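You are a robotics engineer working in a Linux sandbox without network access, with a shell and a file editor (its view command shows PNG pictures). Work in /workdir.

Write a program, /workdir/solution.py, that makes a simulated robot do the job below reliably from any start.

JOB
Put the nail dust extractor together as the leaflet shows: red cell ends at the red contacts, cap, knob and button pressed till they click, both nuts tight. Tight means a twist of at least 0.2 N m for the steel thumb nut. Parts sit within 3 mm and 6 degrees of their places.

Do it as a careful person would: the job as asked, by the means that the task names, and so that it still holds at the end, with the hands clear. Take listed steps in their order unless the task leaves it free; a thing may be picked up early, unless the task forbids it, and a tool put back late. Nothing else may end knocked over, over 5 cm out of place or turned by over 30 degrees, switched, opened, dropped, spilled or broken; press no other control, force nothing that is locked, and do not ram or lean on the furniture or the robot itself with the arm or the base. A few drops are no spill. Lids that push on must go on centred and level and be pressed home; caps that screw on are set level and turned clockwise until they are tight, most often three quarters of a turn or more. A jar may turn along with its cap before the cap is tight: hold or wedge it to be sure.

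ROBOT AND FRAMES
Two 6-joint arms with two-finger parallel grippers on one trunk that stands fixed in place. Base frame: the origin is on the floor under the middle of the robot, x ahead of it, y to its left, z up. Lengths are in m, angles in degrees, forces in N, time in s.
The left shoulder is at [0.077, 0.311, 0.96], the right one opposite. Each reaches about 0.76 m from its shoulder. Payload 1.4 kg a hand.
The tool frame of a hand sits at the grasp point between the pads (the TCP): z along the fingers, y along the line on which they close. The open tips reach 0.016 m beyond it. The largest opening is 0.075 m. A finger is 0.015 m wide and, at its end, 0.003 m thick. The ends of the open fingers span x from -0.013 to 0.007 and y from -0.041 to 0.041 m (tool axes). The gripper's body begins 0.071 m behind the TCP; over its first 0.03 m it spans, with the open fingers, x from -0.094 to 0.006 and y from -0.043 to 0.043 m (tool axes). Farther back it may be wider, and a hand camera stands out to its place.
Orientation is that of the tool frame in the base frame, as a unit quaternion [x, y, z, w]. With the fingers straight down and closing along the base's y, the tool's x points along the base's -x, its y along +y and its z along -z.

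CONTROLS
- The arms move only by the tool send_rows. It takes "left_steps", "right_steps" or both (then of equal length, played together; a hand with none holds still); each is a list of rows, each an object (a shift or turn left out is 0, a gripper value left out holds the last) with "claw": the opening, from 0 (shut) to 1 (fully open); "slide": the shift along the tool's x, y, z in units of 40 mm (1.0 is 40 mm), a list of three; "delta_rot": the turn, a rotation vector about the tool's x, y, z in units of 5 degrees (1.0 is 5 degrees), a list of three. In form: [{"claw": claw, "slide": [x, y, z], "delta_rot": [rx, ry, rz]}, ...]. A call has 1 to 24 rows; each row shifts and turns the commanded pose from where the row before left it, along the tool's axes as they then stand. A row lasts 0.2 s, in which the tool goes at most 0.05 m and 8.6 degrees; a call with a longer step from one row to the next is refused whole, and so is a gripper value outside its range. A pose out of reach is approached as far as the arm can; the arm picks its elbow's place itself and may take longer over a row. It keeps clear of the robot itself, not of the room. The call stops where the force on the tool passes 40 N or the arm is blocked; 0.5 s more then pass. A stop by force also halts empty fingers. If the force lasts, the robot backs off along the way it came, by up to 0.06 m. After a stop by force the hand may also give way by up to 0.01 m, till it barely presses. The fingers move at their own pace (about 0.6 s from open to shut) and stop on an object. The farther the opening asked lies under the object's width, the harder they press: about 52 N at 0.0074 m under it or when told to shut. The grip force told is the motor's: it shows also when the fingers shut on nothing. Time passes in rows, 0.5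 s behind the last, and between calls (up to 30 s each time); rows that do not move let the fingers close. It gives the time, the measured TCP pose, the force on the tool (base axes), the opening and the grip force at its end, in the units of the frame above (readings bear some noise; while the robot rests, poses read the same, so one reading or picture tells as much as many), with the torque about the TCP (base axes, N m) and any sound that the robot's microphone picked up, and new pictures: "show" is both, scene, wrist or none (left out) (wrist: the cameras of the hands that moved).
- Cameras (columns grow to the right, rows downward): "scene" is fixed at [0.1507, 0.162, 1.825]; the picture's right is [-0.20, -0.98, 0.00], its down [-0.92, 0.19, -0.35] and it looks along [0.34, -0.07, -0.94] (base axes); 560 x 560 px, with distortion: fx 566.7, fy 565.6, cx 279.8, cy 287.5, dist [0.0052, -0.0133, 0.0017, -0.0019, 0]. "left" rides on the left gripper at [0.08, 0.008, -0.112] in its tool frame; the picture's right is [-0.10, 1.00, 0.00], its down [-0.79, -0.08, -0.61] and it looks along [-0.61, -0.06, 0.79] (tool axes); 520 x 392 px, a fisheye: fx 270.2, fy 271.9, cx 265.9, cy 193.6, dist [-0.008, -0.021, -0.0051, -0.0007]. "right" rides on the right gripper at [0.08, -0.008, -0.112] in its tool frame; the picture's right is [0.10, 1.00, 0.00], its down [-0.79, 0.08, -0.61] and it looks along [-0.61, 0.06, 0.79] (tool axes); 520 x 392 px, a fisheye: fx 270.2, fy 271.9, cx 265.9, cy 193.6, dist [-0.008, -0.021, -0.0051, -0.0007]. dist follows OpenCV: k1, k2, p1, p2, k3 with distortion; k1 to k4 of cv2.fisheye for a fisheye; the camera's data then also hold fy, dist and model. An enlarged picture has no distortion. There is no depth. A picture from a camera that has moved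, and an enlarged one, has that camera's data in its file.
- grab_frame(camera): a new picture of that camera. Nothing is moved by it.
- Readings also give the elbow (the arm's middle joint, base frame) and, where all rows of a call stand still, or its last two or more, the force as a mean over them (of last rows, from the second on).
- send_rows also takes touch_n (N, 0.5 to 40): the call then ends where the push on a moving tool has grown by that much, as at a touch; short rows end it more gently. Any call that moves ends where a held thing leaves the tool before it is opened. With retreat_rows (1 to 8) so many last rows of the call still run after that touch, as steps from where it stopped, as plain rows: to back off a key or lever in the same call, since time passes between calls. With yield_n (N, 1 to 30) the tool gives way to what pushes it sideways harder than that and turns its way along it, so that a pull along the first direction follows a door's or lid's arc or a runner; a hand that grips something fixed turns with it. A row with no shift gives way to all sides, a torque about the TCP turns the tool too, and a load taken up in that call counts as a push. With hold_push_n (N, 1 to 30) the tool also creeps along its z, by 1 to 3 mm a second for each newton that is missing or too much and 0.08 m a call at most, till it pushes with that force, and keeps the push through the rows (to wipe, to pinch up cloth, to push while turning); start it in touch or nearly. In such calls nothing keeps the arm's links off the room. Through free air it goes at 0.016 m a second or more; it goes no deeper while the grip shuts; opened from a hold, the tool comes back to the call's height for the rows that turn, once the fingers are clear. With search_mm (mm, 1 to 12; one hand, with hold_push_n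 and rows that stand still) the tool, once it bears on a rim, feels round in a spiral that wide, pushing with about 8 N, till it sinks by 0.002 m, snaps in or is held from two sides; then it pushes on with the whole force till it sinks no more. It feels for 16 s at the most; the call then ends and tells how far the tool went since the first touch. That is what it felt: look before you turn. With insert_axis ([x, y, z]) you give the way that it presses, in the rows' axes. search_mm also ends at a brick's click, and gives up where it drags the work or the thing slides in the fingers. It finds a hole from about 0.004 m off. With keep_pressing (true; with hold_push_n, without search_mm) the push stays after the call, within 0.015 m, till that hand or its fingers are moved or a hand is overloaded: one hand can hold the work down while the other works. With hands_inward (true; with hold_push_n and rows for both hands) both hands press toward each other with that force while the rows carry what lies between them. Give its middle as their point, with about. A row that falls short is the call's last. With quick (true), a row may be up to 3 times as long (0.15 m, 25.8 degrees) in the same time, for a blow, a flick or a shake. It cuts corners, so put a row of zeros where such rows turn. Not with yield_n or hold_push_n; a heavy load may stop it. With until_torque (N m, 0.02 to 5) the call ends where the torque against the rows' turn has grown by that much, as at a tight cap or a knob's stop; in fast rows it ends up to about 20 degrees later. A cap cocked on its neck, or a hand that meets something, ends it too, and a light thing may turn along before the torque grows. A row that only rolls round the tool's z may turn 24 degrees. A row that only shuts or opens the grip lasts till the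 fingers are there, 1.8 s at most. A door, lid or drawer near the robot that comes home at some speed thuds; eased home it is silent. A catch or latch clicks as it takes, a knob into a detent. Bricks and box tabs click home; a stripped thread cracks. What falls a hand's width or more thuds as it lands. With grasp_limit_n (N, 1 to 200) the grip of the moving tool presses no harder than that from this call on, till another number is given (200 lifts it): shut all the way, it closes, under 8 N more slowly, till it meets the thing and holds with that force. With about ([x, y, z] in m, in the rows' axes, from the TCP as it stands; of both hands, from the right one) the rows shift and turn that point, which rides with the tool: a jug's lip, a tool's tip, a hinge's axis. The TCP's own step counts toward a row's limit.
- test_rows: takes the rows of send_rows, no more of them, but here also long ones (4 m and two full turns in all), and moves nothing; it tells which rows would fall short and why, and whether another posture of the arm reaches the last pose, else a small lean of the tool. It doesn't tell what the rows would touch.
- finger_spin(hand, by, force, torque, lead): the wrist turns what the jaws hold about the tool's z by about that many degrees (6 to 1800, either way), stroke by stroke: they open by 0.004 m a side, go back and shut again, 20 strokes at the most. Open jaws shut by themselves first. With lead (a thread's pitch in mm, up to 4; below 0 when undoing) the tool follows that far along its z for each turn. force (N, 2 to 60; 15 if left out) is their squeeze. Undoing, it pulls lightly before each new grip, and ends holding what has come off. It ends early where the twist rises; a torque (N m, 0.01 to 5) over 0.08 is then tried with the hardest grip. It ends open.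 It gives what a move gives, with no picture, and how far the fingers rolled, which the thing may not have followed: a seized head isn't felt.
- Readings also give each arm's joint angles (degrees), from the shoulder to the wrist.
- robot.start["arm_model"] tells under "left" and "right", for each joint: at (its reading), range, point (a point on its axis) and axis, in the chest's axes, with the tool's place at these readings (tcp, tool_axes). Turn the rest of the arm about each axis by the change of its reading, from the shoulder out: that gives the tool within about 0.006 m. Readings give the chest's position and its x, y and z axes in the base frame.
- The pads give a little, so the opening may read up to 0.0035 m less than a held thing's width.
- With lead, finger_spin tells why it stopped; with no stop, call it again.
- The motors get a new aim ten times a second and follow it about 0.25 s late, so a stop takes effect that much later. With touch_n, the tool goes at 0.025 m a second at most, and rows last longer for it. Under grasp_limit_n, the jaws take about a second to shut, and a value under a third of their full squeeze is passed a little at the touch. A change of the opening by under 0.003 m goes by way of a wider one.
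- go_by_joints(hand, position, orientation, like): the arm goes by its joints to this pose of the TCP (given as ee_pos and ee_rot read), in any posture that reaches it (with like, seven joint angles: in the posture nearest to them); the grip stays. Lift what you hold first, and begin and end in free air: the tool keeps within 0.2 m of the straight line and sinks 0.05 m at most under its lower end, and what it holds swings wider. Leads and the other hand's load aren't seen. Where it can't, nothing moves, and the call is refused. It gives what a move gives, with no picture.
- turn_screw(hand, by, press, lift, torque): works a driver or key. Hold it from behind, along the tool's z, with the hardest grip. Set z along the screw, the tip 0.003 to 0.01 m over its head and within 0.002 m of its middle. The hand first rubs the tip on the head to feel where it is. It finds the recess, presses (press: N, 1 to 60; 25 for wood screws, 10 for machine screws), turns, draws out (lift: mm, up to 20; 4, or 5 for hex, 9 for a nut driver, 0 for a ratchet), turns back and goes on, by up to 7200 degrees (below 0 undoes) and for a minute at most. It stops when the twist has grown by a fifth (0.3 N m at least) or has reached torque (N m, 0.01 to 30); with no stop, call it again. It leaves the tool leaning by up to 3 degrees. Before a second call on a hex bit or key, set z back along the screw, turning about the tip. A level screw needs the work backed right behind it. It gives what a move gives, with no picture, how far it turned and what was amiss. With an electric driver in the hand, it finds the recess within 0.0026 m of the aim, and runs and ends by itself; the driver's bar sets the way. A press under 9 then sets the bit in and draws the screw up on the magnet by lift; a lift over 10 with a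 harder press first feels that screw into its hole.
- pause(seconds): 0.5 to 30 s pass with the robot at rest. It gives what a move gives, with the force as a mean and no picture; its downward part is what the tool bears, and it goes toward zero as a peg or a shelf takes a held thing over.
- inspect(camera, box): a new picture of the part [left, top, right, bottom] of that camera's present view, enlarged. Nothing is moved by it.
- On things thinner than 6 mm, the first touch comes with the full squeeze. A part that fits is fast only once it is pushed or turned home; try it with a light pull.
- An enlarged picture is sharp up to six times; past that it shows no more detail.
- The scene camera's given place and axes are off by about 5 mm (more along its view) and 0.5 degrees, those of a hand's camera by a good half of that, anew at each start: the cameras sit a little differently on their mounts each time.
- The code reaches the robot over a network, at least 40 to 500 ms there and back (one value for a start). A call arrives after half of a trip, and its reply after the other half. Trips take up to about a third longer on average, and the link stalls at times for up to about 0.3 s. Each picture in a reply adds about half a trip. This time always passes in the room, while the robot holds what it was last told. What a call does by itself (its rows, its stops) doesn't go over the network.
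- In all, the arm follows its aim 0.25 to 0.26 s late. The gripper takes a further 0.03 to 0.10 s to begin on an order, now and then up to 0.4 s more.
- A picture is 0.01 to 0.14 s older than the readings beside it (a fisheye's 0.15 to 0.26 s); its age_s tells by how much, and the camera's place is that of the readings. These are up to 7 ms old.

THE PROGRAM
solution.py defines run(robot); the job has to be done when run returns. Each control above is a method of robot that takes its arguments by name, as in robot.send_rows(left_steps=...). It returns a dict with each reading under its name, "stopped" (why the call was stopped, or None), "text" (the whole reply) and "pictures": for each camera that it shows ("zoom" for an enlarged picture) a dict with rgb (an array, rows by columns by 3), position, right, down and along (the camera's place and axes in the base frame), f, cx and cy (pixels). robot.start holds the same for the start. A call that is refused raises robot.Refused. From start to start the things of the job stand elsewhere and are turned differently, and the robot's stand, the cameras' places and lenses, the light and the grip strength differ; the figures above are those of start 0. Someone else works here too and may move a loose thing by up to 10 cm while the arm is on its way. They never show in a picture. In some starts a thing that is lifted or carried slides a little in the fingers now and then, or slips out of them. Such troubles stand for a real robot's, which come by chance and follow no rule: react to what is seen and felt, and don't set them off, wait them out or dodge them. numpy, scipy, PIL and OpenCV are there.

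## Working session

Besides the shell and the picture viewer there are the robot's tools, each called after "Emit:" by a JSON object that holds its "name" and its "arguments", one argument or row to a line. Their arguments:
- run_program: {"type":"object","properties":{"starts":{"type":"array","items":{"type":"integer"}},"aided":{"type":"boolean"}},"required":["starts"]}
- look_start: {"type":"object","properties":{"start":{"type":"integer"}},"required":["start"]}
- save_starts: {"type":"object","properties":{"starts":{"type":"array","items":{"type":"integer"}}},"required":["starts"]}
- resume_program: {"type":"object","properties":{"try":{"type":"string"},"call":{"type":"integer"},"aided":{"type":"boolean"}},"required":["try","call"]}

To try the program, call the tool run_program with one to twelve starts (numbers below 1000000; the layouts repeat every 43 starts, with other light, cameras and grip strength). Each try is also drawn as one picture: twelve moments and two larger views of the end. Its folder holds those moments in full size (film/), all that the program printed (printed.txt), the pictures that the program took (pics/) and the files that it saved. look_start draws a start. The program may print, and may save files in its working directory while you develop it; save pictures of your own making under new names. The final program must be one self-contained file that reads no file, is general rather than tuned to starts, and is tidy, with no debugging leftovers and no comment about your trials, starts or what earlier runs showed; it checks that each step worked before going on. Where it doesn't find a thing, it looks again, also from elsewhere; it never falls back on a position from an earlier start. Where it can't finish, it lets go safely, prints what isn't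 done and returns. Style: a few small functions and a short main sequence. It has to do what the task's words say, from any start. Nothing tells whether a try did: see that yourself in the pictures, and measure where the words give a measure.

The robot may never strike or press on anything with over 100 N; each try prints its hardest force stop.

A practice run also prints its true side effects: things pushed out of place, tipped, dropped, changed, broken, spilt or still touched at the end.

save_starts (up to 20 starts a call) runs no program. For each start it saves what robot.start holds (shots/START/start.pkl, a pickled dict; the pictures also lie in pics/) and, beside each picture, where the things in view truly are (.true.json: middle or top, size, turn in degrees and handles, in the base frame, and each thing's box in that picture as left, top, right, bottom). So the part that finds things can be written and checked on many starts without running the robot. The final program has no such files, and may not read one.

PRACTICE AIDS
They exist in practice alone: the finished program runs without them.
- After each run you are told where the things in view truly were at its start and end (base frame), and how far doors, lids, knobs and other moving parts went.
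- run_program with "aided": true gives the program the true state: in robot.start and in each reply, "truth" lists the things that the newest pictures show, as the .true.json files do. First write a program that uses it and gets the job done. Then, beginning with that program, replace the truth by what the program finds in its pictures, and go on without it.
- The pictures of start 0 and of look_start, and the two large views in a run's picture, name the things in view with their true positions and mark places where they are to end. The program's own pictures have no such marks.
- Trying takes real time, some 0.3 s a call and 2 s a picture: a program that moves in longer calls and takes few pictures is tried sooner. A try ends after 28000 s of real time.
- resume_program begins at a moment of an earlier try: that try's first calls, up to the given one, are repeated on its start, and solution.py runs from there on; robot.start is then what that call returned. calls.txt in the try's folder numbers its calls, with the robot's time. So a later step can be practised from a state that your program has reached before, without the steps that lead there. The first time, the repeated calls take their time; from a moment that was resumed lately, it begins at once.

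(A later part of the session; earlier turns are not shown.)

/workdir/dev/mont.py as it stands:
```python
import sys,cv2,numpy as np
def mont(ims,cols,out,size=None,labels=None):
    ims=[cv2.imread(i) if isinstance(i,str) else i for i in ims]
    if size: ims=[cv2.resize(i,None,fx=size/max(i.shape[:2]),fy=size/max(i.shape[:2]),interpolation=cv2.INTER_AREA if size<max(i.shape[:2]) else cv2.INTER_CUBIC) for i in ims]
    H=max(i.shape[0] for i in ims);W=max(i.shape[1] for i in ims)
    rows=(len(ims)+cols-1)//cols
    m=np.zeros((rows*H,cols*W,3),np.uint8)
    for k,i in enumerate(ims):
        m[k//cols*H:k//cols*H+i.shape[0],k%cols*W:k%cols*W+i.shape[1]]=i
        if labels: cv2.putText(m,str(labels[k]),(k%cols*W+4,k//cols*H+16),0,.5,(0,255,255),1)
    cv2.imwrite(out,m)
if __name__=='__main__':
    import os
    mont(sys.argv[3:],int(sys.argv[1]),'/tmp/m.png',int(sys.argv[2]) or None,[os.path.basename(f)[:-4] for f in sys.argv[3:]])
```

```bash
cd /workdir; cat src/a_geometry.py src/ab_dbg.py src/d_arm.py
```

```text
"""Assembles the nail dust extractor.

Shape models are fitted to the edges in the hand cameras' pictures. The housing doubles as the
target on which the arms are calibrated. Poses are 4 x 4 matrices in m; models are written in mm.
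"""
from collections import namedtuple
from contextlib import suppress
from copy import copy
from dataclasses import dataclass
from functools import cached_property, lru_cache
from itertools import islice, product, takewhile

import cv2
import numpy as np
from numpy.linalg import inv, norm
from scipy.spatial.transform import Rotation

MM, DEG = 0.001, np.pi / 180


class Trouble(Exception):
    """A step has not worked."""


# ---------------------------------------------------------------- geometry

def rot(x=0.0, y=0.0, z=0.0):
    return cv2.Rodrigues(np.array([x, y, z], float))[0]


def rotvec(R):
    return Rotation.from_matrix(R).as_rotvec()


def frame(place=(0, 0, 0), R=None):
    T = np.eye(4)
    T[:3, 3] = place
    if R is not None:
        T[:3, :3] = R
    return T


def spot(x=0, y=0, z=0, yaw=0):
    """A level pose, in mm and degrees."""
    return frame(np.array([x, y, z]) * MM, rot(z=yaw * DEG))


def apply(T, points):
    return points @ T[:3, :3].T + T[:3, 3]


def unit(v):
    return v / (norm(v, axis=-1, keepdims=True) + 1e-12)


def moved(T, step):
    return frame(T[:3, 3] + step[:3], rot(*step[3:]) @ T[:3, :3])


def raised(T, height):
    return frame((0, 0, height)) @ T


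def offset(T, origin):
    """The shift and turn that take the origin to T."""
    return np.r_[T[:3, 3] - origin[:3, 3], rotvec(T[:3, :3] @ origin[:3, :3].T)]


def yaw_of(T):
    return np.arctan2(T[1, 0] - T[0, 1], T[0, 0] + T[1, 1])


def tilt_of(T):
    return np.arccos(np.clip(T[2, 2], -1, 1))


def spread(shift, turn):
    """The covariance of a pose, from standard deviations in mm and degrees."""
    return np.diag(np.r_[np.broadcast_to(shift, 3) * MM, np.broadcast_to(turn, 3) * DEG] ** 2)


# ---------------------------------------------------------------- kinematics

DOWN = np.diag([-1.0, 1.0, -1.0])
SIGN = {"left": 1, "right": -1}
BASE = {side: np.array([0.06, 0.3 * sign, 0.96]) for side, sign in SIGN.items()}
UPPER, FORE, BEND = 0.264, np.hypot(0.245, 0.06), np.arctan2(0.06, 0.245)
WRIST = np.array([0.044, 0, 0.1663])
LOW = np.array([-140, -80, 30, -86, -80, -116]) * DEG
HIGH = np.array([140, 112, 170, 86, 80, 116]) * DEG


def pitches(q):
    """How far the upper arm, the forearm and the wrist lean from the vertical."""
    return np.cumsum(q[..., 1:4], axis=-1) - [0, BEND, 0]


def forward(side, q):
    """The tool's pose; q holds yaw, shoulder, elbow, wrist, lean and roll."""
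    turn, pitch, links = rot(z=q[0]), pitches(q), np.array([UPPER, FORE, 0.074])
    R = turn @ rot(y=pitch[2] - np.pi) @ rot(x=q[4]) @ rot(z=q[5]) @ DOWN
    return frame(BASE[side] + turn @ [0.02 + links @ np.sin(pitch), 0, links @ np.cos(pitch)] + R @ WRIST, R)


def inverse(side, T):
    """The joint angles for a pose, or for each of a row of poses."""
    x, y, z = (T[..., :3, 3] - T[..., :3, :3] @ WRIST - BASE[side]).T
    yaw, (ahead, left, up) = np.arctan2(y, x), np.moveaxis((T[..., :3, :3] @ DOWN).T, 1, 0)
    out, across = np.cos(yaw) * ahead + np.sin(yaw) * left, np.cos(yaw) * left - np.sin(yaw) * ahead
    pitch, lean, roll = np.arctan2(out[2], up[2]), -np.arcsin(across[2]), np.arctan2(across[0], across[1])
    r, h = np.hypot(x, y) - 0.02 + 0.074 * np.sin(pitch), z + 0.074 * np.cos(pitch)
    e = np.arccos(np.clip((r * r + h * h - UPPER ** 2 - FORE ** 2) / (2 * UPPER * FORE), -1, 1))
    a = np.arctan2(r, h) - np.arctan2(FORE * np.sin(e), UPPER + FORE * np.cos(e))
    return np.array([yaw, a, e + BEND, pitch + np.pi - a - e - BEND, lean, roll]).T


def derivative(pose_at, x):
    """How a pose shifts and turns with each of its parameters."""
    T = pose_at(x)
    return np.array([offset(pose_at(x + 1e-5 * e), T) / 1e-5 for e in np.eye(len(x))]).T


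def leeway(q):
    """The angle by which the joints keep inside their ranges."""
    return np.minimum(q - LOW, HIGH - q).min(-1)


def body_gap(T, opening):
    """How near the hand, open by so many mm, comes to the robot's deck and to the feet of its arms."""
    fingers = [[x, s * (opening / 2 + y), z, 4] for s in (1, -1) for x, y, z in ((3, 18, -64), (3, 18, -45), (-56, 18, -45), (0, 4, 0))]
    balls = np.array([[87, 0, -120, 22], [-79, 0, -86, 44], [-43, 0, -199, 47], [0, 44, -80, 4], [0, -44, -80, 4], *fingers]) * MM
    x, y, z = apply(T, balls[:, :3]).T
    deck = norm(np.maximum([x - 0.162, np.abs(y) - 0.438, z - 0.856, 0.777 - z], 0), axis=0)
    foot = norm(np.maximum([np.hypot(x - 0.06, np.abs(y) - 0.3) - 0.055, z - 1.008], 0), axis=0)
    return (np.minimum(deck, foot) - balls[:, 3]).min()


def hand_pose(place, yaw=0.0, tilt=0.0):
    """Fingers down, turned by yaw and then tilted away from their camera, in degrees."""
    return frame(place, rot(z=yaw * DEG) @ rot(y=-tilt * DEG) @ DOWN)


def read_pose(reading, side):
    return frame(reading[side + "_ee_pos"], Rotation.from_quat(reading[side + "_ee_rot"]).as_matrix())


def read_joints(reading, side):
    """The joint angles that agree best with both the angles and the pose that were read."""
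    j, sign = np.array(reading[side + "_joint angles"]) * DEG, SIGN[side]
    q = np.array([-sign * j[0], j[1], j[3], j[4], sign * (j[5] - np.pi / 2), sign * j[6]])
    J = derivative(lambda x: forward(side, x), q)
    weighted = J.T @ inv(spread(0.1, 0.05))
    return q + np.linalg.solve(weighted @ J + np.eye(6) / (0.04 * DEG) ** 2,
                               weighted @ offset(read_pose(reading, side), forward(side, q)))
import sys, time, pickle, os
np.set_printoptions(precision=2, suppress=True, linewidth=200)
U = np.array([1e3] * 3 + [1 / DEG] * 3)
LOG = {}
def note(*a):
    if LOG.get("robot") is None: return
    if "f" not in LOG: LOG["f"] = open("log.txt", "w", buffering=1)
    print("%d|%.0f" % (LOG["robot"]._n - 1, time.process_time()), *[("%.2f" % x if isinstance(x, (float, np.floating)) else x) for x in a], file=LOG["f"])
def keep(tag, view, items=(), **more):
    if LOG.get("robot") is None: return
    os.makedirs("views", exist_ok=True); LOG["n"] = LOG.get("n", 0) + 1
    name = "views/%03d_%s" % (LOG["n"], tag.replace(" ", "_"))
    cv2.imwrite(name + ".png", view.rgb[:, :, ::-1])
    ident = lambda s: getattr(s, "tag", None)
    pickle.dump(dict(f=view.f, c=view.centre, pose=view.pose, blockers=[(ident(s), T) for s, T in view.blockers], items=[(ident(s), T) for s, T in items], **more), open(name + ".pkl", "wb"))
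    note("  kept", name)
T0 = time.time()
CFG = eval(open("/workdir/cfg.py").read())
def start_number(): return int(os.getcwd().split("start")[-1])
def wanted(step):
    names = CFG.get(start_number())
    return names is None or step.kind.name in names
def tell(r):
    for t in r.get("truth") or []:
        key = (t["name"], tuple(t["centre"]), t["yaw"], t["tilt"])
        if key not in LOG.setdefault("told", set()):
            LOG["told"].add(key); note("TRUTH", *key, {k: v for k, v in t.items() if k not in ("name", "centre", "yaw", "tilt", "size", "box", "foot_top_z")} or "")
def trace(arm, r):
    if LOG.get("robot") is None: return
    if time.time() - T0 > 60 * CFG["minutes"]: note("GIVEN UP wall clock", r["time_s"]); raise SystemExit
    for line in r["text"].split("\n"):
        if not line.startswith(("time_s", "left_", "right_", "chest", "stop", "left joints", "right joints", "truth")) and line.strip(): note("TEXT", line[:300])
    if "t" not in LOG: LOG["t"] = open("trace.pkl", "wb")
    pickle.dump(dict(n=LOG["robot"]._n - 1, side=arm.side, aim=arm.aim, q=arm.q, r={k: v for k, v in r.items() if k not in ("pictures", "truth")}), LOG["t"]); LOG["t"].flush()
class Pk(pickle.Pickler):
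    def persistent_id(self, o):
        if o is LOG["robot"]: return ("robot", 0)
        if isinstance(o, Kind): return ("kind", KINDS.index(o))
        if isinstance(o, Step): return ("step", STEPS.index(o))
        if isinstance(o, type) and o.__module__ == Pk.__module__: return ("cls", o.__name__)
class Uk(pickle.Unpickler):
    def persistent_load(self, p): return LOG["robot"] if p[0] == "robot" else KINDS[p[1]] if p[0] == "kind" else STEPS[p[1]] if p[0] == "step" else globals()[p[1]]
def checkpoint(bench, step, **more):
    if LOG.get("robot") is None: return
    n = LOG["robot"]._n - 1 + LOG.get("base", 0); os.makedirs("ck", exist_ok=True)
    try:
        with open("ck/%d.pkl" % n, "wb") as f: Pk(f).dump(dict(bench=bench, step=step, **more))
    except Exception as e: note("no checkpoint", e)
    note("checkpoint", n)
def resumed(robot):
    if robot.start["time_s"] < 1: return None
    import glob
    for f in sorted(glob.glob("/workdir/runs/*_start%s/ck/*.pkl" % os.getcwd().split("start")[-1]), reverse=True):
        d = Uk(open(f, "rb")).load()
        if abs(max(a.reading["time_s"] for a in d["bench"].arms.values()) - robot.start["time_s"]) < 0.6:
            note("resumed", f, robot._n); LOG["more"] = d; return d["bench"]
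    raise RuntimeError("no checkpoint at %s" % robot.start["time_s"])
def truths(robot, names=None):
    r = robot.grab_frame(camera="scene")
    for t in r.get("truth") or []:
        if names is None or any(n in t["name"] for n in names): note("TRUTH", t["name"], t.get("centre"), t.get("yaw"), t.get("tilt"), t.get("foot_top_z"))
# ---------------------------------------------------------------- calibration

def bend(q, errors):
    """What the true joint angles have beyond their readings: offsets, and a sag under the arm's weight."""
    sag = np.zeros((3, 6))
    sag[[0, 1, 1, 2], [1, 1, 2, 3]] = errors[6:10]
    return errors[:6] + np.sin(pitches(q)) @ sag


def true_pose(side, q, errors):
    return frame(errors[10:13]) @ forward(side, q + bend(q, errors)) @ frame(errors[13:16], rot(*errors[16:]))


class Calibration:
    """A Kalman filter over the housing's pose and the errors of both arms."""

    DOUBT = np.r_[[2.5 * DEG] * 6, [0.7 * DEG] * 4, [3 * MM] * 3, [0.8 * MM] * 3, [0.3 * DEG] * 3]
    SLOT = {"left": slice(6, 25), "right": slice(25, 44)}

    def __init__(self):
        self.housing, self.errors = frame((0, 0, MAT_TOP)), {side: np.zeros(19) for side in SIGN}
        self.cov = np.diag(np.r_[np.zeros(6), self.DOUBT, self.DOUBT] ** 2)

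    def loosen(self, shift, turn):
        """Allows for the housing to have slid by so many mm and degrees."""
        self.cov[:6, :6] += spread([shift, shift, 0], [0, 0, turn])

    def expect(self, side, q):
        """How the housing's apparent pose depends on the state, and its covariance."""
        pose = true_pose(side, q, self.errors[side])
        A = np.eye(6, 44)
        A[:, self.SLOT[side]] = derivative(lambda e: pose @ inv(true_pose(side, q, e)) @ self.housing, self.errors[side])
        tool = A[:, self.SLOT[side]][:, 13:]
        return A, A @ self.cov @ A.T + tool @ spread(0.4, 0.12) @ tool.T

    def update(self, side, q, seen):
        A, cov = self.expect(side, q)
        gain = self.cov @ A.T @ inv(cov)
        step = gain @ offset(seen.pose, self.housing)
        self.cov -= gain @ (cov - seen.cov) @ gain.T
        self.housing = moved(self.housing, step[:6])
        self.errors = {name: self.errors[name] + step[slot] for name, slot in self.SLOT.items()}


# ---------------------------------------------------------------- the arms

STIFFNESS = np.array([80, 80, 80, 10, 10, 10])
FRICTION = np.array([0.45, 1.15, 1.1, 1.15, 1.05, 0.85]) * DEG
RUN_UP = np.array([0, 0, 0, -1.4, 1.5, 1.5]) * DEG
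TRAVEL_HEIGHT, WIDEST = 0.92, 75


def lag(q, way):
    """By how much each joint trails its command while it turns that way."""
    reach = np.sin(pitches(q)) @ [UPPER, FORE, 0.074]
    falling, rising = [0.6, 0.2 + 4.6 * reach, 1.3, 1.35, 1.22, 0.95], [0.6, 0.4 + 2.8 * reach, 0.85, 1.3, 1.22, 0.95]
    return np.where(way > 0, rising, falling) * np.sign(way) * DEG


def between(a, b, count):
    return [a + (b - a) * (k + 1) / count for k in range(count)]


def size_of(A, B):
    """A step's length in rows."""
    step = offset(B, A)
    return max(norm(step[:3]) / 0.045, norm(step[3:]) / (8 * DEG))


def row_towards(command, T):
    """A row, and the command that it leaves; the robot counts in tenths of a mm and hundredths of a degree."""
    step = inv(command) @ T
    shift, turn = step[:3, 3].round(4), (rotvec(step[:3, :3]) / DEG).round(2)
    return {"slide": (shift / 0.04).tolist(), "delta_rot": (turn / 5).tolist()}, command @ frame(shift, rot(*turn * DEG))


class Arm:
    """Moves one arm in true coordinates, leading each soft joint by the lag that its friction causes."""

    def __init__(self, robot, side, calibration):
        self.robot, self.side, self.calibration = robot, side, calibration
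        self.lens = robot.start["pictures"][side]
        self.mount = inv(read_pose(robot.start, side)) @ camera_pose(self.lens)
        self.slack, self.white = FRICTION, 5.25
        self.clicks, self.load, self.held = 0, None, None  # the kind of part in the fingers, and its pose in the tool
        self.take(robot.start, resync=True)

    def take(self, reading, resync=False):
        self.reading, self.q = reading, read_joints(reading, self.side)
        self.opening = reading[self.side + "_grip_width"] / MM
        self.clicks += "heard: snap" in reading["text"]
        self.halted = reading["stopped"] or ("out of reach" if "approached as far as" in reading["text"] else None)
        if resync or self.halted:
            self.aim, self.command = self.q, read_pose(reading, self.side)
        if reading["stopped"]: note(self.side, "STOP", reading["stopped"])  # dbg
        trace(self, reading)  # dbg

    def pose_at(self, q):
        return true_pose(self.side, q, self.calibration.errors[self.side])

    @property
    def pose(self):
        return self.pose_at(self.q)

    def joints(self, T):
        """The readings at which the tool truly is at T, and the angle that is then left to spare."""
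        errors = self.calibration.errors[self.side]
        true = inverse(self.side, frame(-errors[10:13]) @ T @ inv(frame(errors[13:16], rot(*errors[16:]))))
        q = true - bend(true - bend(true, errors), errors)
        return q, np.minimum(leeway(q), true[..., 2] - LOW[2] + 5 * DEG)

    def leaning(self, T):
        """Joints for the place of T, with the fingers tilted outward as far as the reach demands."""
        axis = unit(np.cross(T[:3, 3] - BASE[self.side], [0, 0, 1]))
        for lean in np.arange(0, 60) * DEG:
            q, spare = self.joints(moved(T, np.r_[0, 0, 0, axis * lean]))
            if spare > 1.5 * DEG:
                return q
        raise Trouble("a place is out of reach")

    def rates(self, q, point):
        """How a point fixed to the tool shifts, and the tool turns, with each joint."""
        return derivative(lambda x: self.pose_at(x) @ frame(point), q)

    def give(self, q, force, point=(0, 0, 0)):
        """How far the joints yield to a force that presses a point of the tool down."""
        return self.rates(q, point)[2] * -force / STIFFNESS

    def rows(self, aims):
        """Rows that take the command through these joint angles, with what each of them aims at."""
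        aim, command, rows = self.aim, self.command, []
        for goal in (np.clip(goal, LOW, HIGH) for goal in aims):
            count = int(max(1.1 * size_of(command, forward(self.side, goal)), np.abs(goal - aim).max() / (10 * DEG))) + 1
            for aim in between(aim, goal, count):
                row, command = row_towards(command, forward(self.side, aim))
                rows.append((row, aim, command))
        return rows

    def send(self, rows, **options):
        try:
            self.take(self.robot.send_rows(**{self.side + "_steps": rows}, **options))
        except self.robot.Refused as refusal:
            self.take(self.reading, resync=True)
            raise Trouble(f"a move was refused: {refusal}") from refusal

    def play(self, aims, **options):
        """Commands these joint angles in turn, and beyond them what it takes to bear the load."""
        rows = self.rows([aim - self.give(aim, self.load.weight) for aim in aims] if self.load else aims)
        for start in range(0, len(rows), 24):
            batch = rows[start:start + 24]
            _, self.aim, self.command = batch[-1]
            self.send([row for row, _, _ in batch], **options)
            if self.halted:
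                raise Trouble(f"the {self.side} arm was stopped: {self.halted}")

    def lead(self, path):
        """The commands under which the joints keep to a path."""
        return [q + lag(q, step * (np.abs(step) > 0.02 * DEG)) for q, step in zip(path, np.diff([self.q, *path], axis=0))]

    def follow(self, path):
        """Runs a path of joint angles through free air."""
        last = path[-1] - [self.q, *path][max(len(path) - 4, 0)]  # dbg
        aims = self.lead(path)
        self.play(aims + [aims[-1]] * 2 + [path[-1]])
        note("    follow", (path[-1] - self.q) / DEG, last / DEG, np.abs(lag(path[-1], last)) / DEG, self.q[2] / DEG)  # dbg

    def line(self, A, B, pace=0.02):
        """Joint angles along a straight line, for so many m a row."""
        step = offset(B, A)
        count = int(max(norm(step[:3]) / pace, norm(step[3:]) / (200 * DEG * pace))) + 2
        return [self.leaning(moved(A, part)) for part in between(np.zeros(6), step, count)]

    def go(self, goal, pace=0.02):
        self.follow(self.line(self.pose, goal, pace))

    def drive(self, goal):
        """Goes along a line against a drag, leading each joint the farther the more it trails."""
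        path, extra = self.line(self.pose, goal, 0.004), 0
        aims = self.lead(path)
        for end in (min(k, len(path)) for k in range(3, len(path) + 20, 3)):
            self.play([aim + extra for aim in aims[end - 3:end][-1 if end == len(path) else 0:] + [aims[end - 1]] * 2])
            extra = np.clip(extra + 0.8 * (path[end - 1] - self.q), -12 * DEG, 12 * DEG)
            note("  drive", end, len(path), extra / DEG, offset(self.pose, goal)[:3] / MM)  # dbg
            if end == len(path) and norm((self.pose - goal)[:3, 3]) < 4 * MM:
                break
        self.rest()

    def lifted(self, q, floor):
        """The joints with the shoulder raised till the fingers and what they hold are above a height."""
        points = apply(self.held, self.load.shape.points) if self.load else np.array([[0, 0, 0.016]])
        return q + np.eye(6)[1] * self.swing(min(apply(self.pose_at(q), points)[:, 2].min() - floor, 0), q)

    def route(self, goal, height):
        """Joint angles that lead up to a height, across and down to the goal."""
        here = self.pose
        up = self.line(here, raised(here, height - here[2, 3]), 0.03) if here[2, 3] < height else [self.q]
        down = self.line(raised(goal, height - goal[2, 3]), goal, 0.025) if goal[2, 3] < height else []
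        over = self.leaning(raised(goal, max(height - goal[2, 3], 0)))
        count = int(1.4 * max(size_of(self.pose_at(up[-1]), self.pose_at(over)), np.abs(over - up[-1]).max() / (9 * DEG))) + 2
        across = [up[-1] + (over - up[-1]) * (1 - np.cos(a)) / 2 for a in between(0, np.pi, count)]
        return up + [self.lifted(q, height - 0.035) for q in across[:-1]] + [over] + down

    def travel(self, goal, height=TRAVEL_HEIGHT):
        self.follow(self.route(goal, height))

    def mend(self, goal, point, within):
        """Turns the wrist till the shoulder alone can bring a point of the tool to its place at the goal, and
        gives that turn of the shoulder. A stuck joint can't make a small step, so it backs off for a run-up."""
        for attempt in range(10):
            rates = self.rates(self.q, point)
            miss = offset(goal @ frame(point), self.pose @ frame(point))
            if norm(miss[:3]) > 0.04 or norm(miss[3:]) > 15 * DEG:
                raise Trouble("the hand is far from its place")
            step = np.linalg.solve(rates[np.ix_([0, 1, 2, 5], [1, 3, 4, 5])], miss[[0, 1, 2, 5]])
            step = np.r_[0, step[0], 0, step[1:]]
            wrong = np.abs(step) * [0, 0, 0, 0.25, 0.18, 0.06] > within * max(1, attempt / 3)
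            note("  mend", attempt, step / DEG, "tilt", (miss - rates @ step)[3:5] / DEG, "dz", miss[2] / MM, self.slack[3:] / DEG)  # dbg
            if not wrong.any() or attempt == 9:
                return step[1]
            gap = -max(miss[2], step[1] * rates[2, 1])
            if gap < 2.5 * MM:
                self.sink(self.swing(gap - (7 + 2 * attempt) * MM))
                continue
            start, end = self.q + (step + RUN_UP) * wrong, self.q + step * wrong
            lead = np.sign(RUN_UP) * wrong
            self.play(between(self.q, start + lead * FRICTION, 2) + [start + lead * FRICTION]
                      + between(start - lead * self.slack, end - lead * self.slack, 5) + [end - lead * self.slack] * 2 + [end])
            self.slack = np.clip(self.slack + 0.7 * lead * (self.q - end), 0.3 * FRICTION, 2 * FRICTION)

    def swing(self, depth, q=None):
        """The turn of the shoulder that lowers the hand by that much."""
        return -depth / self.rates(self.q if q is None else q, np.zeros(3))[2, 1]

    def sink(self, angle):
        """Lowers the hand by the shoulder alone, or lifts it."""
        start, turn = self.q, np.eye(6)[1] * angle
        path = between(start + 0.7 * lag(start, turn), start + turn + lag(start, turn), int(abs(angle) / (0.25 * DEG)) + 2)
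        self.play(path + [path[-1]] * 2)
        note("  sink", angle / DEG, (self.q - start) / DEG)  # dbg
        self.rest()

    def rest(self):
        """Lets the command go to where the arm stands."""
        self.play([self.q])

    def push(self, point, force):
        """Presses a point of the tool straight down."""
        twist = self.give(self.q, force, point)
        twist += FRICTION * np.clip(twist / FRICTION, -1, 1) * 0.7
        start = self.q
        self.play(between(start, start + twist, int(force / 3) + 3) + [start + twist] * 2)
        note("  push", force, offset(self.pose @ frame(point), self.pose_at(start) @ frame(point)) * U, self.reading[self.side + "_contact_force"])  # dbg
        self.play(between(start + twist, self.q, 3))

    def set_grip(self, opening, **options):
        self.send([{"claw": float(np.clip(opening / WIDEST, 0, 1))}], **options)

    def look(self, centre, radius):
        """An enlarged picture of a ball in the room."""
        pose, lens = self.pose @ self.mount, self.lens
        way = apply(inv(pose), centre)
        angle = np.arctan2(norm(way[:2]), way[2])
        angle *= 1 + lens["dist"] @ angle ** np.array([2, 4, 6, 8])
        middle = np.array([lens["cx"], lens["cy"]]) + lens["f"] * angle * unit(way[:2])
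        half = int(np.clip(lens["f"] * np.arctan(radius / norm(way)), 44, 150))
        left, top = np.clip(middle - half, 0, np.array(lens["rgb"].shape[1::-1]) - 2 * half).astype(int).tolist()
        reply = self.robot.inspect(camera=self.side, box=[left, top, left + 2 * half, top + 2 * half])
        tell(reply)  # dbg
        return View(reply["pictures"]["zoom"], pose, [(gripper_shape(round(self.opening)), self.pose), (DECK, spot())], self.white)

    def jump(self, T):
        """Goes to a pose as it reads, by the joints; this also tells where the command stands."""
        try:
            self.take(self.robot.go_by_joints(hand=self.side, position=T[:3, 3].tolist(),
                                              orientation=Rotation.from_matrix(T[:3, :3]).as_quat().tolist()))
        except self.robot.Refused:
            note("jump refused")  # dbg
            return
        if not self.halted:
            self.aim, self.command = inverse(self.side, T), T

    def withdraw(self, height):
        """Lifts the hand straight up into free air."""
        self.go(raised(self.pose, height), 0.008)
        self.jump(forward(self.side, self.q))
```

```bash
cd /workdir; cat src/c_models.py src/g_move.py
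```

```text
# ---------------------------------------------------------------- the things of the job

MAT_TOP, MAT_THICKNESS = 0.746, 6 * MM
STUDS = [(45, 74.1), (45, -74.1)]


def stud_solids(stud, low):
    return [drum(2.85, low, 102.7, stud, n=16), drum(2.85, 102.7, 104.2, stud, 1.9, 16)]


def housing_solids():
    """The origin is under its middle; x points to the fan box, y to the side marked ON."""
    solids = [box(45, 84, 0, 24.5, (-70, 0)), box(69.7, 83.7, 0, 5.9, (45, 0)), box(24, 43.9, 24.5, 30, (-78.1, 0)),
              *rim(70.05, 84.05, 66.35, 80.35, 0, 57.8, (44.95, 0)), *rim(23.45, 23.45, 20, 20, 5.9, 12.4, (45, 0))]
    for s in (1, -1):
        stud = (45, 74.1 * s)
        solids += [drum(7.1, 5.9, 57.8, stud, n=16), *stud_solids(stud, 57.8), drum(2.65, 24.5, 35, (-78.1, 69.2 * s), n=16)]
        solids += [box(6, 2.6, 30, 40.8, (x, 28.4 * s)) for x in (-89.6, -66.6)]
        solids += [box(half, 3.5, 30, 37.7, (x, 16.5 * s)) for x, half in ((-99, 1.7), (-78.1, 3.85), (-57.2, 1.7))]
        solids += [box(2, 2, 14.2, 44.2, (x + 10 * k, 82.2 * s)) for x in (-8, 68) for k in range(4)]
    return solids


def fan_solids():
    blade = np.array([[[x, c - w, z - d], [x, c + w, z + d], [x, c + w, z + d - t], [x, c - w, z - d - t]]
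                      for x, w, z, d, t, c in ((10, 5.6, 6.7, 4.4, 0.6, 0.9), (49.3, 13.8, 6.3, 3.75, 0.4, 0))]) * MM
    return [drum(13.05, 0, 18), hole(2.85, 18)] + [blade @ rot(z=k * 2 * np.pi / 7).T for k in range(7)]


def cell_solids():
    """It lies along x, red end forward."""
    return [s[..., [2, 0, 1]] + [0, 0, 7 * MM] for s in (drum(7, -24.5, 11.3), drum(7, 11.3, 23.6))]


def knob_solids(r, height):
    return [drum(r, 0, height - 2.1), drum(r, height - 2.1, height, top=r - 2.1), hole(2.8, -0.02)]


def rest_solids():
    a = np.arange(16) // 4 * np.pi / 2 + np.arange(16) % 4 * np.pi / 6
    corners = np.repeat([[22, 42], [-22, 42], [-22, -42], [22, -42]], 4, axis=0)
    rings = [np.c_[corners + r * np.c_[np.cos(a), np.sin(a)], [z] * 16] * MM
             for r, z in ((5.9, 29.7), (5.9, 36), (5.1, 39), (3, 41.2), (0.6, 42))]
    return [box(28, 48, 0, 29.7)] + [np.array(pair) for pair in zip(rings, rings[1:])]


def frame_solids():
    return [*rim(70, 84, 61.4, 63.5, 0.7, 11.9), box(61, 6.3, 0.7, 18.8), *(hole(3.7, 11.9, (0, y)) for y in (74, -74)),
            *(box(3, 63.5, 0.7, 2.7, (17.8 * k, 0)) for k in range(-3, 4))]


def grille_solids():
    return [*rim(70, 84, 62.4, 63.6, 0, 12.5), box(69, 83, 0, 12.3), box(2.8, 17.4, 12.3, 25),
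            *(hole(3.7, 12.5, (0, y)) for y in (74, -74))]


@lru_cache(64)
def gripper_shape(opening):
    """The hand in its tool frame, at an opening in whole mm."""
    solids = [box(50, 43, -110, -64, (-44, 0)), drum(32, -250, -110, (-44, 0), n=8)]
    for s in (1, -1):
        rings = [np.array([[x, y, z], [6, y, z], [6, y + t, z], [x, y + t, z]]) * [1, s, 1] * MM for y in [opening / 2]
                 for x, t, z in ((-8, 3, 16), (-26, 8.4, -11.5), (-58, 21, -45), (-94, 21, -64))]
        solids += [np.array(pair) for pair in zip(rings, rings[1:])]
    sh = Shape(solids, 5 * MM); sh.tag = ('gripper', opening); return sh  # dbg
    return Shape(solids, 5 * MM)


HOUSING = Shape(housing_solids())
CAMERA = Shape([box(14, 22, -128, -98, (82, 0)), box(40, 14, -126, -104, (40, 0))], 10 * MM)
FINGER = np.array([[-30.7, 0, -20], [-8.7, 0, 13], [6, 0, 16], [6, 2.9, 16], [6, 8.3, -11.5], [6, 13.4, -25]])
OPEN_FINGERS = Wire([(FINGER + [0, 37.5, 0]) * [1, s, 1] * MM for s in (1, -1)])
HOUSING.tag, OPEN_FINGERS.tag = 'housing', 'fingers'  # dbg
MAT_HALF = np.array([148.5, 385]) * MM
MAT = Shape([box(*MAT_HALF / MM, -6, 0)], 6 * MM)
LEAFLET = np.array([[[x, 245, z], [420, 245, z], [420, -245, z], [x, -245, z]] for x, z in ((185, 0), (365, 280))]) * MM
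WALL = box(400, 20, 0, 400, (0, -660))  # both from the mat's middle
DECK = Shape([box(150, 440, 775, 858, (16, 0))], 40 * MM)  # of the robot, in the base frame
MAT.tag, DECK.tag = 'mat', 'deck'  # dbg


@dataclass(eq=False)
class Kind:
    """A sort of part. Its origin is under its middle; lengths are in mm."""
    name: str
    shape: Shape
    symmetry: int = 1  # in how many ways it may be turned
    face: float = 0  # the height of its plainest outline
    paint: list = ()  # points on its top, each with its colour
    grips: list = ()  # the hand's yaw, its shift ahead, and the width between the fingers
    band: tuple = ()  # between which heights the fingers hold it
    weight: float = 0  # in N
    slides: tuple = (0,)  # shifts along its length at which it looks much the same
    border: list = ()  # points on a bright border, each with a darker one beside it

    @cached_property
    def turns(self):
        return np.array([spot(yaw=360 * k / self.symmetry) for k in range(self.symmetry)])

    @cached_property
    def plan(self):
        """Its plainest outline from straight above, as points and the ways that the edges run."""
        eye, shape = np.array([0, 0, 5.0]), self.shape
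        i = shape.outline(eye)
        i = i[~shape.hides(eye, shape.points[i]) & (np.abs(shape.points[i, 2] / MM - self.face) < 7.1)]
        i = i[norm(shape.ways[i, :2], axis=1) > 0.5]
        return shape.points[i] * [1, 1, 0], unit(shape.ways[i] * [1, 1, 0])


def ring_of(r, z, colour):
    return [((r * np.cos(a), r * np.sin(a), z), colour) for a in np.arange(6) * np.pi / 3]


def ends_of(z, colour):
    return [((x, y, z), colour) for x in (-50, 25, 50) for y in (-74, 74)]


# A colour is the logarithm of its share of white in each channel, and how much its brightness varies.
BLACK, DARK, GREY = (-1.35, -1.35, -1.35, 0.25), (-0.85, -0.83, -0.8, 0.45), (-0.55, -0.51, -0.45, 0.22)
WHITE, STEEL, PLEATS = (0, 0, 0.03, 0.3), (-0.5, -0.49, -0.49, 1.0), (-0.6, -0.57, -0.54, 0.35)
RED, BLUE, YELLOW = (-0.05, -1.2, -1.25, 0.3), (-1.15, -0.6, -0.03, 0.3), (0.13, 0, -1.35, 0.3)
PINK, COPPER = (0.05, -0.28, -0.11, 0.25), (0, -0.24, -0.33, 0.3)
ROUND = 24

MOTOR = Kind("motor", Shape([box(19, 19, 0, 16.8), drum(12, 16.8, 18.7), drum(2.45, 18.7, 44.1, n=16)]), 4, 16.8,
             ring_of(8, 18.7, DARK) + ring_of(16, 16.8, WHITE), [(0, 0, 38)], (8, 16.8), 1.0)
FAN = Kind("fan", Shape(fan_solids()), 7, 7, ring_of(8, 18, DARK), [(yaw, 0, 26) for yaw in (0, 17, 34)], (11.3, 18))
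CAP = Kind("cap", Shape(knob_solids(8, 12), MM), ROUND, 10, ring_of(3, 12, YELLOW), [(0, 0, 16)], (1.5, 10))
CELL = Kind("cell", Shape(cell_solids(), MM), 1, 7, [((x, 0, 13), BLUE if x < 0 else RED) for x in (-18, -15, -12, 16, 18, 20)],
            [(0, 0, 14), (180, 0, 14), *product((90, -90), (0, 5, -5), [49])], (2, 10), 0.3)
KNOB = Kind("knob", Shape(knob_solids(11.8, 17), MM), ROUND, 15, ring_of(6, 17, GREY) + ring_of(1, 17, GREY),
            [(0, 0, 23.6)], (3, 15))
BUTTON = Kind("button", Shape(knob_solids(8.5, 14), MM), ROUND, 12, ring_of(3, 14, RED), [(0, 0, 17)], (2, 12))
REST = Kind("wrist rest", Shape(rest_solids()), 2, 36, ring_of(18, 42, PINK), [(90, shift, 56) for shift in (0, -20, 20)],
            (17, 36), 0.5)
FRAME = Kind("frame", Shape(frame_solids()), 2, 11.9, ends_of(11.9, GREY), [(0, shift, 13) for shift in (0, -20)], (6, 19),
             1.3, (0, 17.8, -17.8))
FILTER = Kind("filter", Shape([*rim(59.1, 27, 56.7, 24.8, 0, 15.3), box(58, 26, 0, 11)]), 2, 15.4, ring_of(18, 12, PLEATS),
              [(0, shift, 54) for shift in (-20, 20, -35, -47)], (8.5, 15.4), 0.4, (0, 4, -4, 8, -8, 12, -12, 22, -22, 33, -33),
              [((57.9 * s, y, 15.3), (55 * s, y, 14)) for s in (1, -1) for y in range(-18, 19, 9)]
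              + [((x, 25.9 * s, 15.3), (x, 23 * s, 14)) for s in (1, -1) for x in (-54, -50, 50, 54)])
GRILLE = Kind("grille", Shape(grille_solids()), 2, 12.5, ends_of(12.5, COPPER), [(90, 0, 5.6), (0, 0, 34.8)], (14, 25),
              1.2, (0, 10.8, -10.8, 21.6, -21.6))
WASHER = Kind("washer", Shape([drum(9.5, 0, 8), hole(3.4, 8)], MM), ROUND, 8, ring_of(6.5, 8, BLACK), [(0, 0, 19)], (0.7, 8))
NUT = Kind("nut", Shape([drum(10.5, 0, 3.8), drum(12.8, 3.8, 13), hole(3.3, 13)], MM), ROUND, 13, ring_of(8, 13, STEEL),
           [(0, 0, 25.5)], (2.5, 13), 0.4)
KINDS = [FRAME, GRILLE, FILTER, REST, FAN, MOTOR, CELL, CAP, BUTTON, WASHER, KNOB, NUT]
for k in KINDS: k.shape.tag = k.name  # dbg


@dataclass(eq=False)
class Step:
    """A part's place in the housing."""
    kind: Kind
    seat: np.ndarray
    entry: float  # how many mm above its seat it meets what guides it
    clicks: bool = False
    drop: float = 0  # how many mm above its seat the fingers have to leave it
    guide: Shape = None  # what guides it, where that has play in the housing


def set_at(shape, T):
    return [apply(T, solid) for solid in shape.solids]


STEPS = [Step(MOTOR, spot(45, 0, 6), 6.5),
         Step(FAN, spot(45, 0, 26), 25.5, guide=Shape(set_at(MOTOR.shape, spot(45, 0, 6)))),
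         Step(CAP, spot(45, 0, 44), 7.5, True, guide=Shape([drum(13.05, 38, 44, (45, 0)), drum(2.45, 44, 50.1, (45, 0), n=16)], MM)),
         Step(CELL, spot(-89.6, 0, 31, 90), 8), Step(CELL, spot(-66.6, 0, 31, -90), 8),
         Step(KNOB, spot(-78.1, -69.2, 26.2), 9, True), Step(BUTTON, spot(-78.1, 69.2, 26.2), 9, True),
         Step(REST, spot(-78.1, 0, 25), 5), Step(FRAME, spot(45, 0, 58), 46),
         *(Step(FILTER, spot(45, y, 61.3), 8.7, drop=9.5, guide=Shape(set_at(FRAME.shape, spot(45, 0, 58)))) for y in (35, -35)),
         Step(GRILLE, spot(45, 0, 70), 34),
         *(Step(WASHER, spot(*stud, 82.5), 21.5, guide=Shape(stud_solids(stud, 83), MM)) for stud in STUDS),
         *(Step(NUT, spot(*stud, 90.5), 13, guide=Shape(stud_solids(stud, 91), MM)) for stud in STUDS)]
for i, st in enumerate(STEPS): st.guide and setattr(st.guide, 'tag', ('guide', i))  # dbg
# ---------------------------------------------------------------- taking parts and putting them down

def close_up(arm, kind, T, blockers):
    view = arm.look(apply(T, np.array([0, 0, kind.shape.height / 2])), kind.shape.radius + 0.012)
    view.blockers += blockers
    return view


def refine(kind, starts, view, cov, slide=18, enough=0.55):
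    """Fits a part from each of some poses in turn, until the fit is good enough."""
    best = Fit(starts[0], 0.0, cov)
    for T in starts:
        if best.support < enough:
            best = max(best, fit_part(kind, T, view, cov, 2.5, slide), key=lambda f: f.support)
    tag = sys._getframe(1).f_code.co_name; note(tag, kind.name, best.support, offset(best.pose, starts[0]) * U, "shown", share_shown(kind, starts[0], view), "sd", np.sqrt(np.diag(best.cov)) * U); keep(tag + " " + kind.name, view, [(kind.shape, best.pose)], prior=starts[0], cov=cov)  # dbg
    return best


def check_place(bench, arm, part, doubt):
    """Corrects a part's pose by a close picture, unless little of it shows; False if it isn't there."""
    view = close_up(arm, part.kind, part.pose, [bench.assembly])
    seen = refine(part.kind, [part.pose], view, doubt)
    if share_shown(part.kind, part.pose, view) < 0.25:
        return True
    if seen.support > 0.37:
        part.pose = levelled(seen.pose)
    return seen.support > 0.37


def relocate(bench, arm, part, reach):
    """Looks for a part within reach of where it was; False if it isn't there."""
    kind, centre = part.kind, np.r_[part.place[:2], max(part.place[2], MAT_TOP) - 2 * MM]
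    view = arm.look(centre + [0, 0, kind.shape.height / 2], kind.shape.radius + reach)
    view.blockers.append(bench.assembly)
    taken = [(p.kind.shape, p.pose) for p in bench.loose if p is not part]
    stayed = examine(bench, kind, part.pose, view)
    stayed.score += 0.05
    found = best_parts(bench, kind, guesses(kind, view, centre, reach + 0.01), taken, 1, 3) + [stayed] * int(stayed.score > LIKELY)
    keep("relocate " + kind.name, view, [(kind.shape, p.pose) for p in found], prior=part.pose)  # dbg
    if found:
        best = max(found, key=lambda p: p.score)
        note("relocated", kind.name, best.score, offset(nearest_turn(kind, best.pose, part.pose), part.pose) * U, "z", best.place[2] * 1e3, "tilt", tilt_of(best.pose) / DEG)  # dbg
        part.pose = levelled(nearest_turn(kind, best.pose, part.pose))
    return bool(found)


def look_round(bench, arm, part):
    """Looks for a part that is not where it was from farther off, and forgets it if it isn't seen."""
    T = viewpoint(arm, part.place, 0.33)
    if T is not None:
        arm.set_grip(0)
        arm.travel(T)
    if not relocate(bench, arm, part, 0.13):
        note("lost", part.kind.name)  # dbg
        bench.loose.remove(part)


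def close_in(bench, plan):
    """Brings the open hand over the part; False if that doesn't lie as the plan had it."""
    arm, part, kind = plan.arm, plan.part, plan.part.kind
    planned = part.pose = nearest_turn(kind, part.pose, plan.pick @ inv(plan.hold))
    plan.grasp = inv(planned) @ plan.pick

    def as_planned():
        change = offset(part.pose, planned)
        return norm(change[:3]) < 10 * MM and norm(change[3:]) < 7 * DEG

    over = raised(plan.pick, 0.1)
    if out_of_sight(bench, arm, over, part.pose):
        over = viewpoint(arm, part.place, 0.33, default=over)
    arm.set_grip(plan.opening)
    arm.travel(over, bench.headroom(arm, over))
    found = relocate(bench, arm, part, 0.025)
    if found and as_planned():
        arm.travel(raised(part.pose @ plan.grasp, max(kind.shape.height, 0.02) + 0.012), bench.headroom(arm, plan.pick))
        found = check_place(bench, arm, part, spread(2.5, 3))
    if not found:
        look_round(bench, arm, part)
    return found and as_planned()


def hover(arm, goal, gap=8 * MM):
    """Goes to where the shoulder alone lowers the tool by about that gap to the goal."""
    q = arm.leaning(goal)
    arm.go(arm.pose_at(q - np.eye(6)[1] * arm.swing(gap, q)), 0.008)


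def settle(arm, goal, point):
    """Lowers the hand from just over a goal till a point of it is in its place."""
    extra = 0
    for within in np.array([1.1, 1.2, 1.3, 1.5, 1.8, 2.2, 2.6, 3]) * MM:
        angle, shoulder = arm.mend(goal, point, within), arm.q[1]
        if angle < -1.3 * arm.swing(within):
            arm.sink(angle - arm.swing(5 * MM))
        elif angle > arm.swing(within):
            arm.sink(max(angle + extra, 0.05 * DEG))
            extra += 0.7 * (shoulder + angle - arm.q[1])
            if extra > DEG:
                break
        else:
            note("settled", offset(arm.pose, goal) * U)  # dbg
            return
    raise Trouble("the hand does not get to its place")


def shove(plan):
    arm, start = plan.arm, plan.part.pose @ plan.hold
    arm.set_grip(0)
    hover(arm, start)
    settle(arm, start, np.array([0, 0, 0.014]))
    plan.part.pose = plan.end
    arm.drive(start @ inv(plan.pick) @ plan.put)
    arm.go(frame(unit((plan.pick - plan.put)[:3, 3]) * 0.008 + [0, 0, 0.035]) @ arm.pose, 0.008)


def study_hold(bench, plan):
    """Finds how the part sits in the fingers, where it may have slid or swung."""
    arm = plan.arm
    kind, T, axis = plan.part.kind, arm.pose @ arm.held, arm.pose[:3, 1]
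    if arm.opening < plan.width / 2:
        raise Trouble(f"the {kind.name} has slipped out of the fingers")
    starts = [moved(T, np.r_[0, 0, -slide * MM, axis * swing * DEG]) for slide, swing in product((0, 5), (0, 10, -10))]
    view = close_up(arm, kind, T, [bench.assembly] if kind is not FILTER else [])
    if share_shown(kind, T, view) < 0.2:
        return
    seen = refine(kind, starts, view, spread(2, 3))
    held = inv(arm.pose) @ frame(0.005 * (seen.pose[:3, 3] - view.eye)) @ seen.pose  # blur makes it look nearer
    if seen.support < 0.35 or tilt_of(plan.hold @ held) > 16 * DEG:
        raise Trouble(f"the {kind.name} does not sit well in the fingers")
    arm.held = held


def pick_up(bench, plan):
    arm, part, kind = plan.arm, plan.part, plan.part.kind
    middle = np.array([0, 0, np.mean(kind.band) * MM])
    arm.set_grip(plan.opening)
    hover(arm, part.pose @ plan.grasp)
    if not check_place(bench, arm, part, spread([2, 2, 1.5], 2)):
        raise Trouble(f"the {kind.name} is not between the fingers")
    settle(arm, part.pose @ plan.grasp, apply(inv(plan.hold), middle))
    held = inv(arm.pose) @ part.pose @ plan.grasp @ inv(plan.hold)
    arm.set_grip(0)
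    note("closed", arm.opening, plan.width)  # dbg
    if abs(arm.opening + 1.2 - plan.width) > 3:
        raise Trouble(f"the fingers have missed the {kind.name}")
    held[1, 3] -= apply(held, middle)[1]
    arm.load, arm.held = kind, held
    bench.loose.remove(part)
    arm.go(raised(arm.pose, 0.03), 0.008)
    study_hold(bench, plan)


def let_go(bench, plan, opening):
    """Leaves the part where it is and lifts the fingers clear."""
    arm = plan.arm
    plan.part.pose, arm.load = levelled(arm.pose @ arm.held), None
    bench.loose.append(plan.part)
    arm.set_grip(opening)
    arm.withdraw(0.05)


def put_down(bench, plan, place, opening):
    """Sets the part in the hand on the table."""
    arm = plan.arm
    arm.travel(raised(place, 0.025) @ inv(arm.held), bench.headroom(arm, place))
    with suppress(Trouble):
        study_hold(bench, plan)
    hover(arm, place @ inv(arm.held))
    for _ in range(4):
        height = arm.pose[2, 3]
        arm.sink(arm.swing(max((arm.pose @ arm.held)[2, 3] - place[2, 3], 0) + 3 * MM))
        if height - arm.pose[2, 3] < 1.5 * MM:
            break
    note("put down", offset(arm.pose @ arm.held, place) * U)  # dbg
    let_go(bench, plan, opening)
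```

```bash
cd /workdir; cat dev/at.py; cat dev/L.sh; ls runs | tail -14; ls runs/021_start12/views | grep -i nut | head -40
```

```text
from d import *
import re
# at.py cols size run:callfrom-callto[:regex] ...
ims=[]
for a in sys.argv[3:]:
    run,rng,*pat=a.split(':'); lo,hi=map(int,(rng.split('-')*2)[:2])
    for l in open(f'/workdir/runs/{run}/log.txt'):
        m=re.match(r'(\d+)\|\d+ +kept (\S+)',l)
        if m and lo<=int(m[1])<=hi and re.search(pat[0] if pat else '.',m[2]):
            k=kept(f'/workdir/runs/{run}/{m[2]}'); ims.append(draw(k['view'],k['items'],1,run[9:]+' #'+m[1]+' '+m[2][10:]))
print(len(ims)); mont(ims[:24],int(sys.argv[1]),'/tmp/m.png',int(sys.argv[2]) or None)
L () 
{ 
    grep -E "^[0-9]+\|" runs/$1/log.txt | awk -F'|' -v a=$2 -v b=$3 '$1>=a && $1<=b' | grep -vE "kept|follow|stock|mend|checkpoint|${4:-zzz}" | sed -E 's/^([0-9]+)\|[0-9]+ +/\1 /; s/ +/ /g; s/\[ /[/g; s/ sd \[.*//' | cut -c1-${W:-110}
}
020_start1
020_start2
021_start0
021_start10
021_start12
021_start14
021_start15
021_start16
021_start17
021_start18
021_start19
021_start2
021_start4
021_start5
259_relocate_nut.pkl
259_relocate_nut.png
260_check_place_nut.pkl
260_check_place_nut.png
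261_check_place_nut.pkl
261_check_place_nut.png
262_study_hold_nut.pkl
262_study_hold_nut.png
263_study_hold_nut.pkl
263_study_hold_nut.png
271_study_hold_nut.pkl
271_study_hold_nut.png
273_study_hold_nut.pkl
273_study_hold_nut.png
281_study_hold_nut.pkl
281_study_hold_nut.png
283_check_seat_nut.pkl
283_check_seat_nut.png
284_check_seat_nut.pkl
284_check_seat_nut.png
313_relocate_nut.pkl
313_relocate_nut.png
314_relocate_nut.pkl
314_relocate_nut.png
315_check_place_nut.pkl
315_check_place_nut.png
316_check_place_nut.pkl
316_check_place_nut.png
317_study_hold_nut.pkl
317_study_hold_nut.png
318_study_hold_nut.pkl
318_study_hold_nut.png
324_study_hold_nut.pkl
324_study_hold_nut.png
326_study_hold_nut.pkl
326_study_hold_nut.png
334_study_hold_nut.pkl
334_study_hold_nut.png
336_study_hold_nut.pkl
336_study_hold_nut.png
```

```bash
cd /workdir/dev; export OPENBLAS_NUM_THREADS=1; cat d.py | head -70; python - <<'E'
import cv2, glob, numpy as np
fs=[]
for r in ('021_start12','021_start14','021_start15','021_start10'):
    g=sorted(glob.glob(f'/workdir/runs/{r}/views/*nut*.png'))
    a=[f for f in g if 'check_place' in f][:1]+[f for f in g if 'study_hold' in f][:1]+[f for f in g if 'check_seat' in f][:1]
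    fs+=a
ims=[cv2.resize(cv2.imread(f),(330,330),interpolation=cv2.INTER_CUBIC) for f in fs]
print(fs, cv2.imread(fs[0]).shape)
while len(ims)%3: ims.append(ims[0]*0)
cv2.imwrite('/tmp/m.png',np.vstack([np.hstack(ims[i:i+3]) for i in range(0,len(ims),3)]))
E
```

```text
import sys,pickle,time,json,glob; sys.path.insert(0,'/workdir'); sys.path.insert(0,'/workdir/dev')
from solution import *
from mont import mont
np.set_printoptions(precision=2,suppress=True,linewidth=200)
U=np.array([1e3]*3+[1/DEG]*3)
def draw(view,items,scale=1,text=None):
    im=cv2.resize(view.rgb[:,:,::-1].copy(),None,fx=scale,fy=scale,interpolation=cv2.INTER_CUBIC)
    im=(255*(im/255.)**.75).astype(np.uint8)
    for k,(sh,T) in enumerate(items):
        for p in (view.project(view.edges(sh,T,5000)[0])+.5)*scale-.5: cv2.circle(im,tuple((p*16).astype(int)),12,[(255,0,255),(0,255,255),(255,255,0)][k%3],-1,cv2.LINE_AA,4)
    if text: cv2.putText(im,text,(4,16),0,.55,(0,0,0),3); cv2.putText(im,text,(4,16),0,.55,(0,255,255),1)
    return im
def load(run,name='data'): return pickle.load(open(f'/workdir/runs/{run}/{name}.pkl','rb'))
import solution as _S
_C={}
def _sol(x):
    k=(len(x),float(x[-1].sum()))
    if k not in _C: _C[k]=Shape(x); _C[k].tag='assembly'
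    return _C[k]
def shape_of(tag):
    if tag is None: return None
    if isinstance(tag,tuple): return gripper_shape(tag[1]) if tag[0]=='gripper' else STEPS[tag[1]].guide if tag[0]=='guide' else _sol(tag[1])
    if tag in('mat','deck'): return MAT if tag=='mat' else DECK
    return {'housing':HOUSING,'fingers':OPEN_FINGERS}.get(tag) or [k for k in _S.KINDS if k.name==tag][0].shape
def kept(path):
    path=path[:-4] if path[-4]=='.' else path
    d=pickle.load(open(path+'.pkl','rb')); pic=dict(rgb=cv2.imread(path+'.png')[:,:,::-1].copy(),f=d['f'],cx=d['c'][0],cy=d['c'][1])
    d['view']=View(pic,d['pose'],[(shape_of(t),T) for t,T in d['blockers']]); d['items']=[(shape_of(t),T) for t,T in d['items']]; d['name']=path.split('/')[-3][4:]+' '+path.split('/')[-1]
    return d
def views(run,pat='*'): return [kept(f) for f in sorted(glob.glob(f'/workdir/runs/{run}/views/{pat}.pkl'))]
def traces(run):
    f=open(f'/workdir/runs/{run}/trace.pkl','rb'); out=[]
    while True:
        try: out.append(pickle.load(f))
        except EOFError: return out
['/workdir/runs/021_start12/views/260_check_place_nut.png', '/workdir/runs/021_start12/views/262_study_hold_nut.png', '/workdir/runs/021_start12/views/283_check_seat_nut.png', '/workdir/runs/021_start14/views/223_check_place_nut.png', '/workdir/runs/021_start14/views/225_study_hold_nut.png', '/workdir/runs/021_start14/views/252_check_seat_nut.png', '/workdir/runs/021_start15/views/245_check_place_nut.png', '/workdir/runs/021_start15/views/247_study_hold_nut.png', '/workdir/runs/021_start15/views/276_check_seat_nut.png'] (520, 520, 3)
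```

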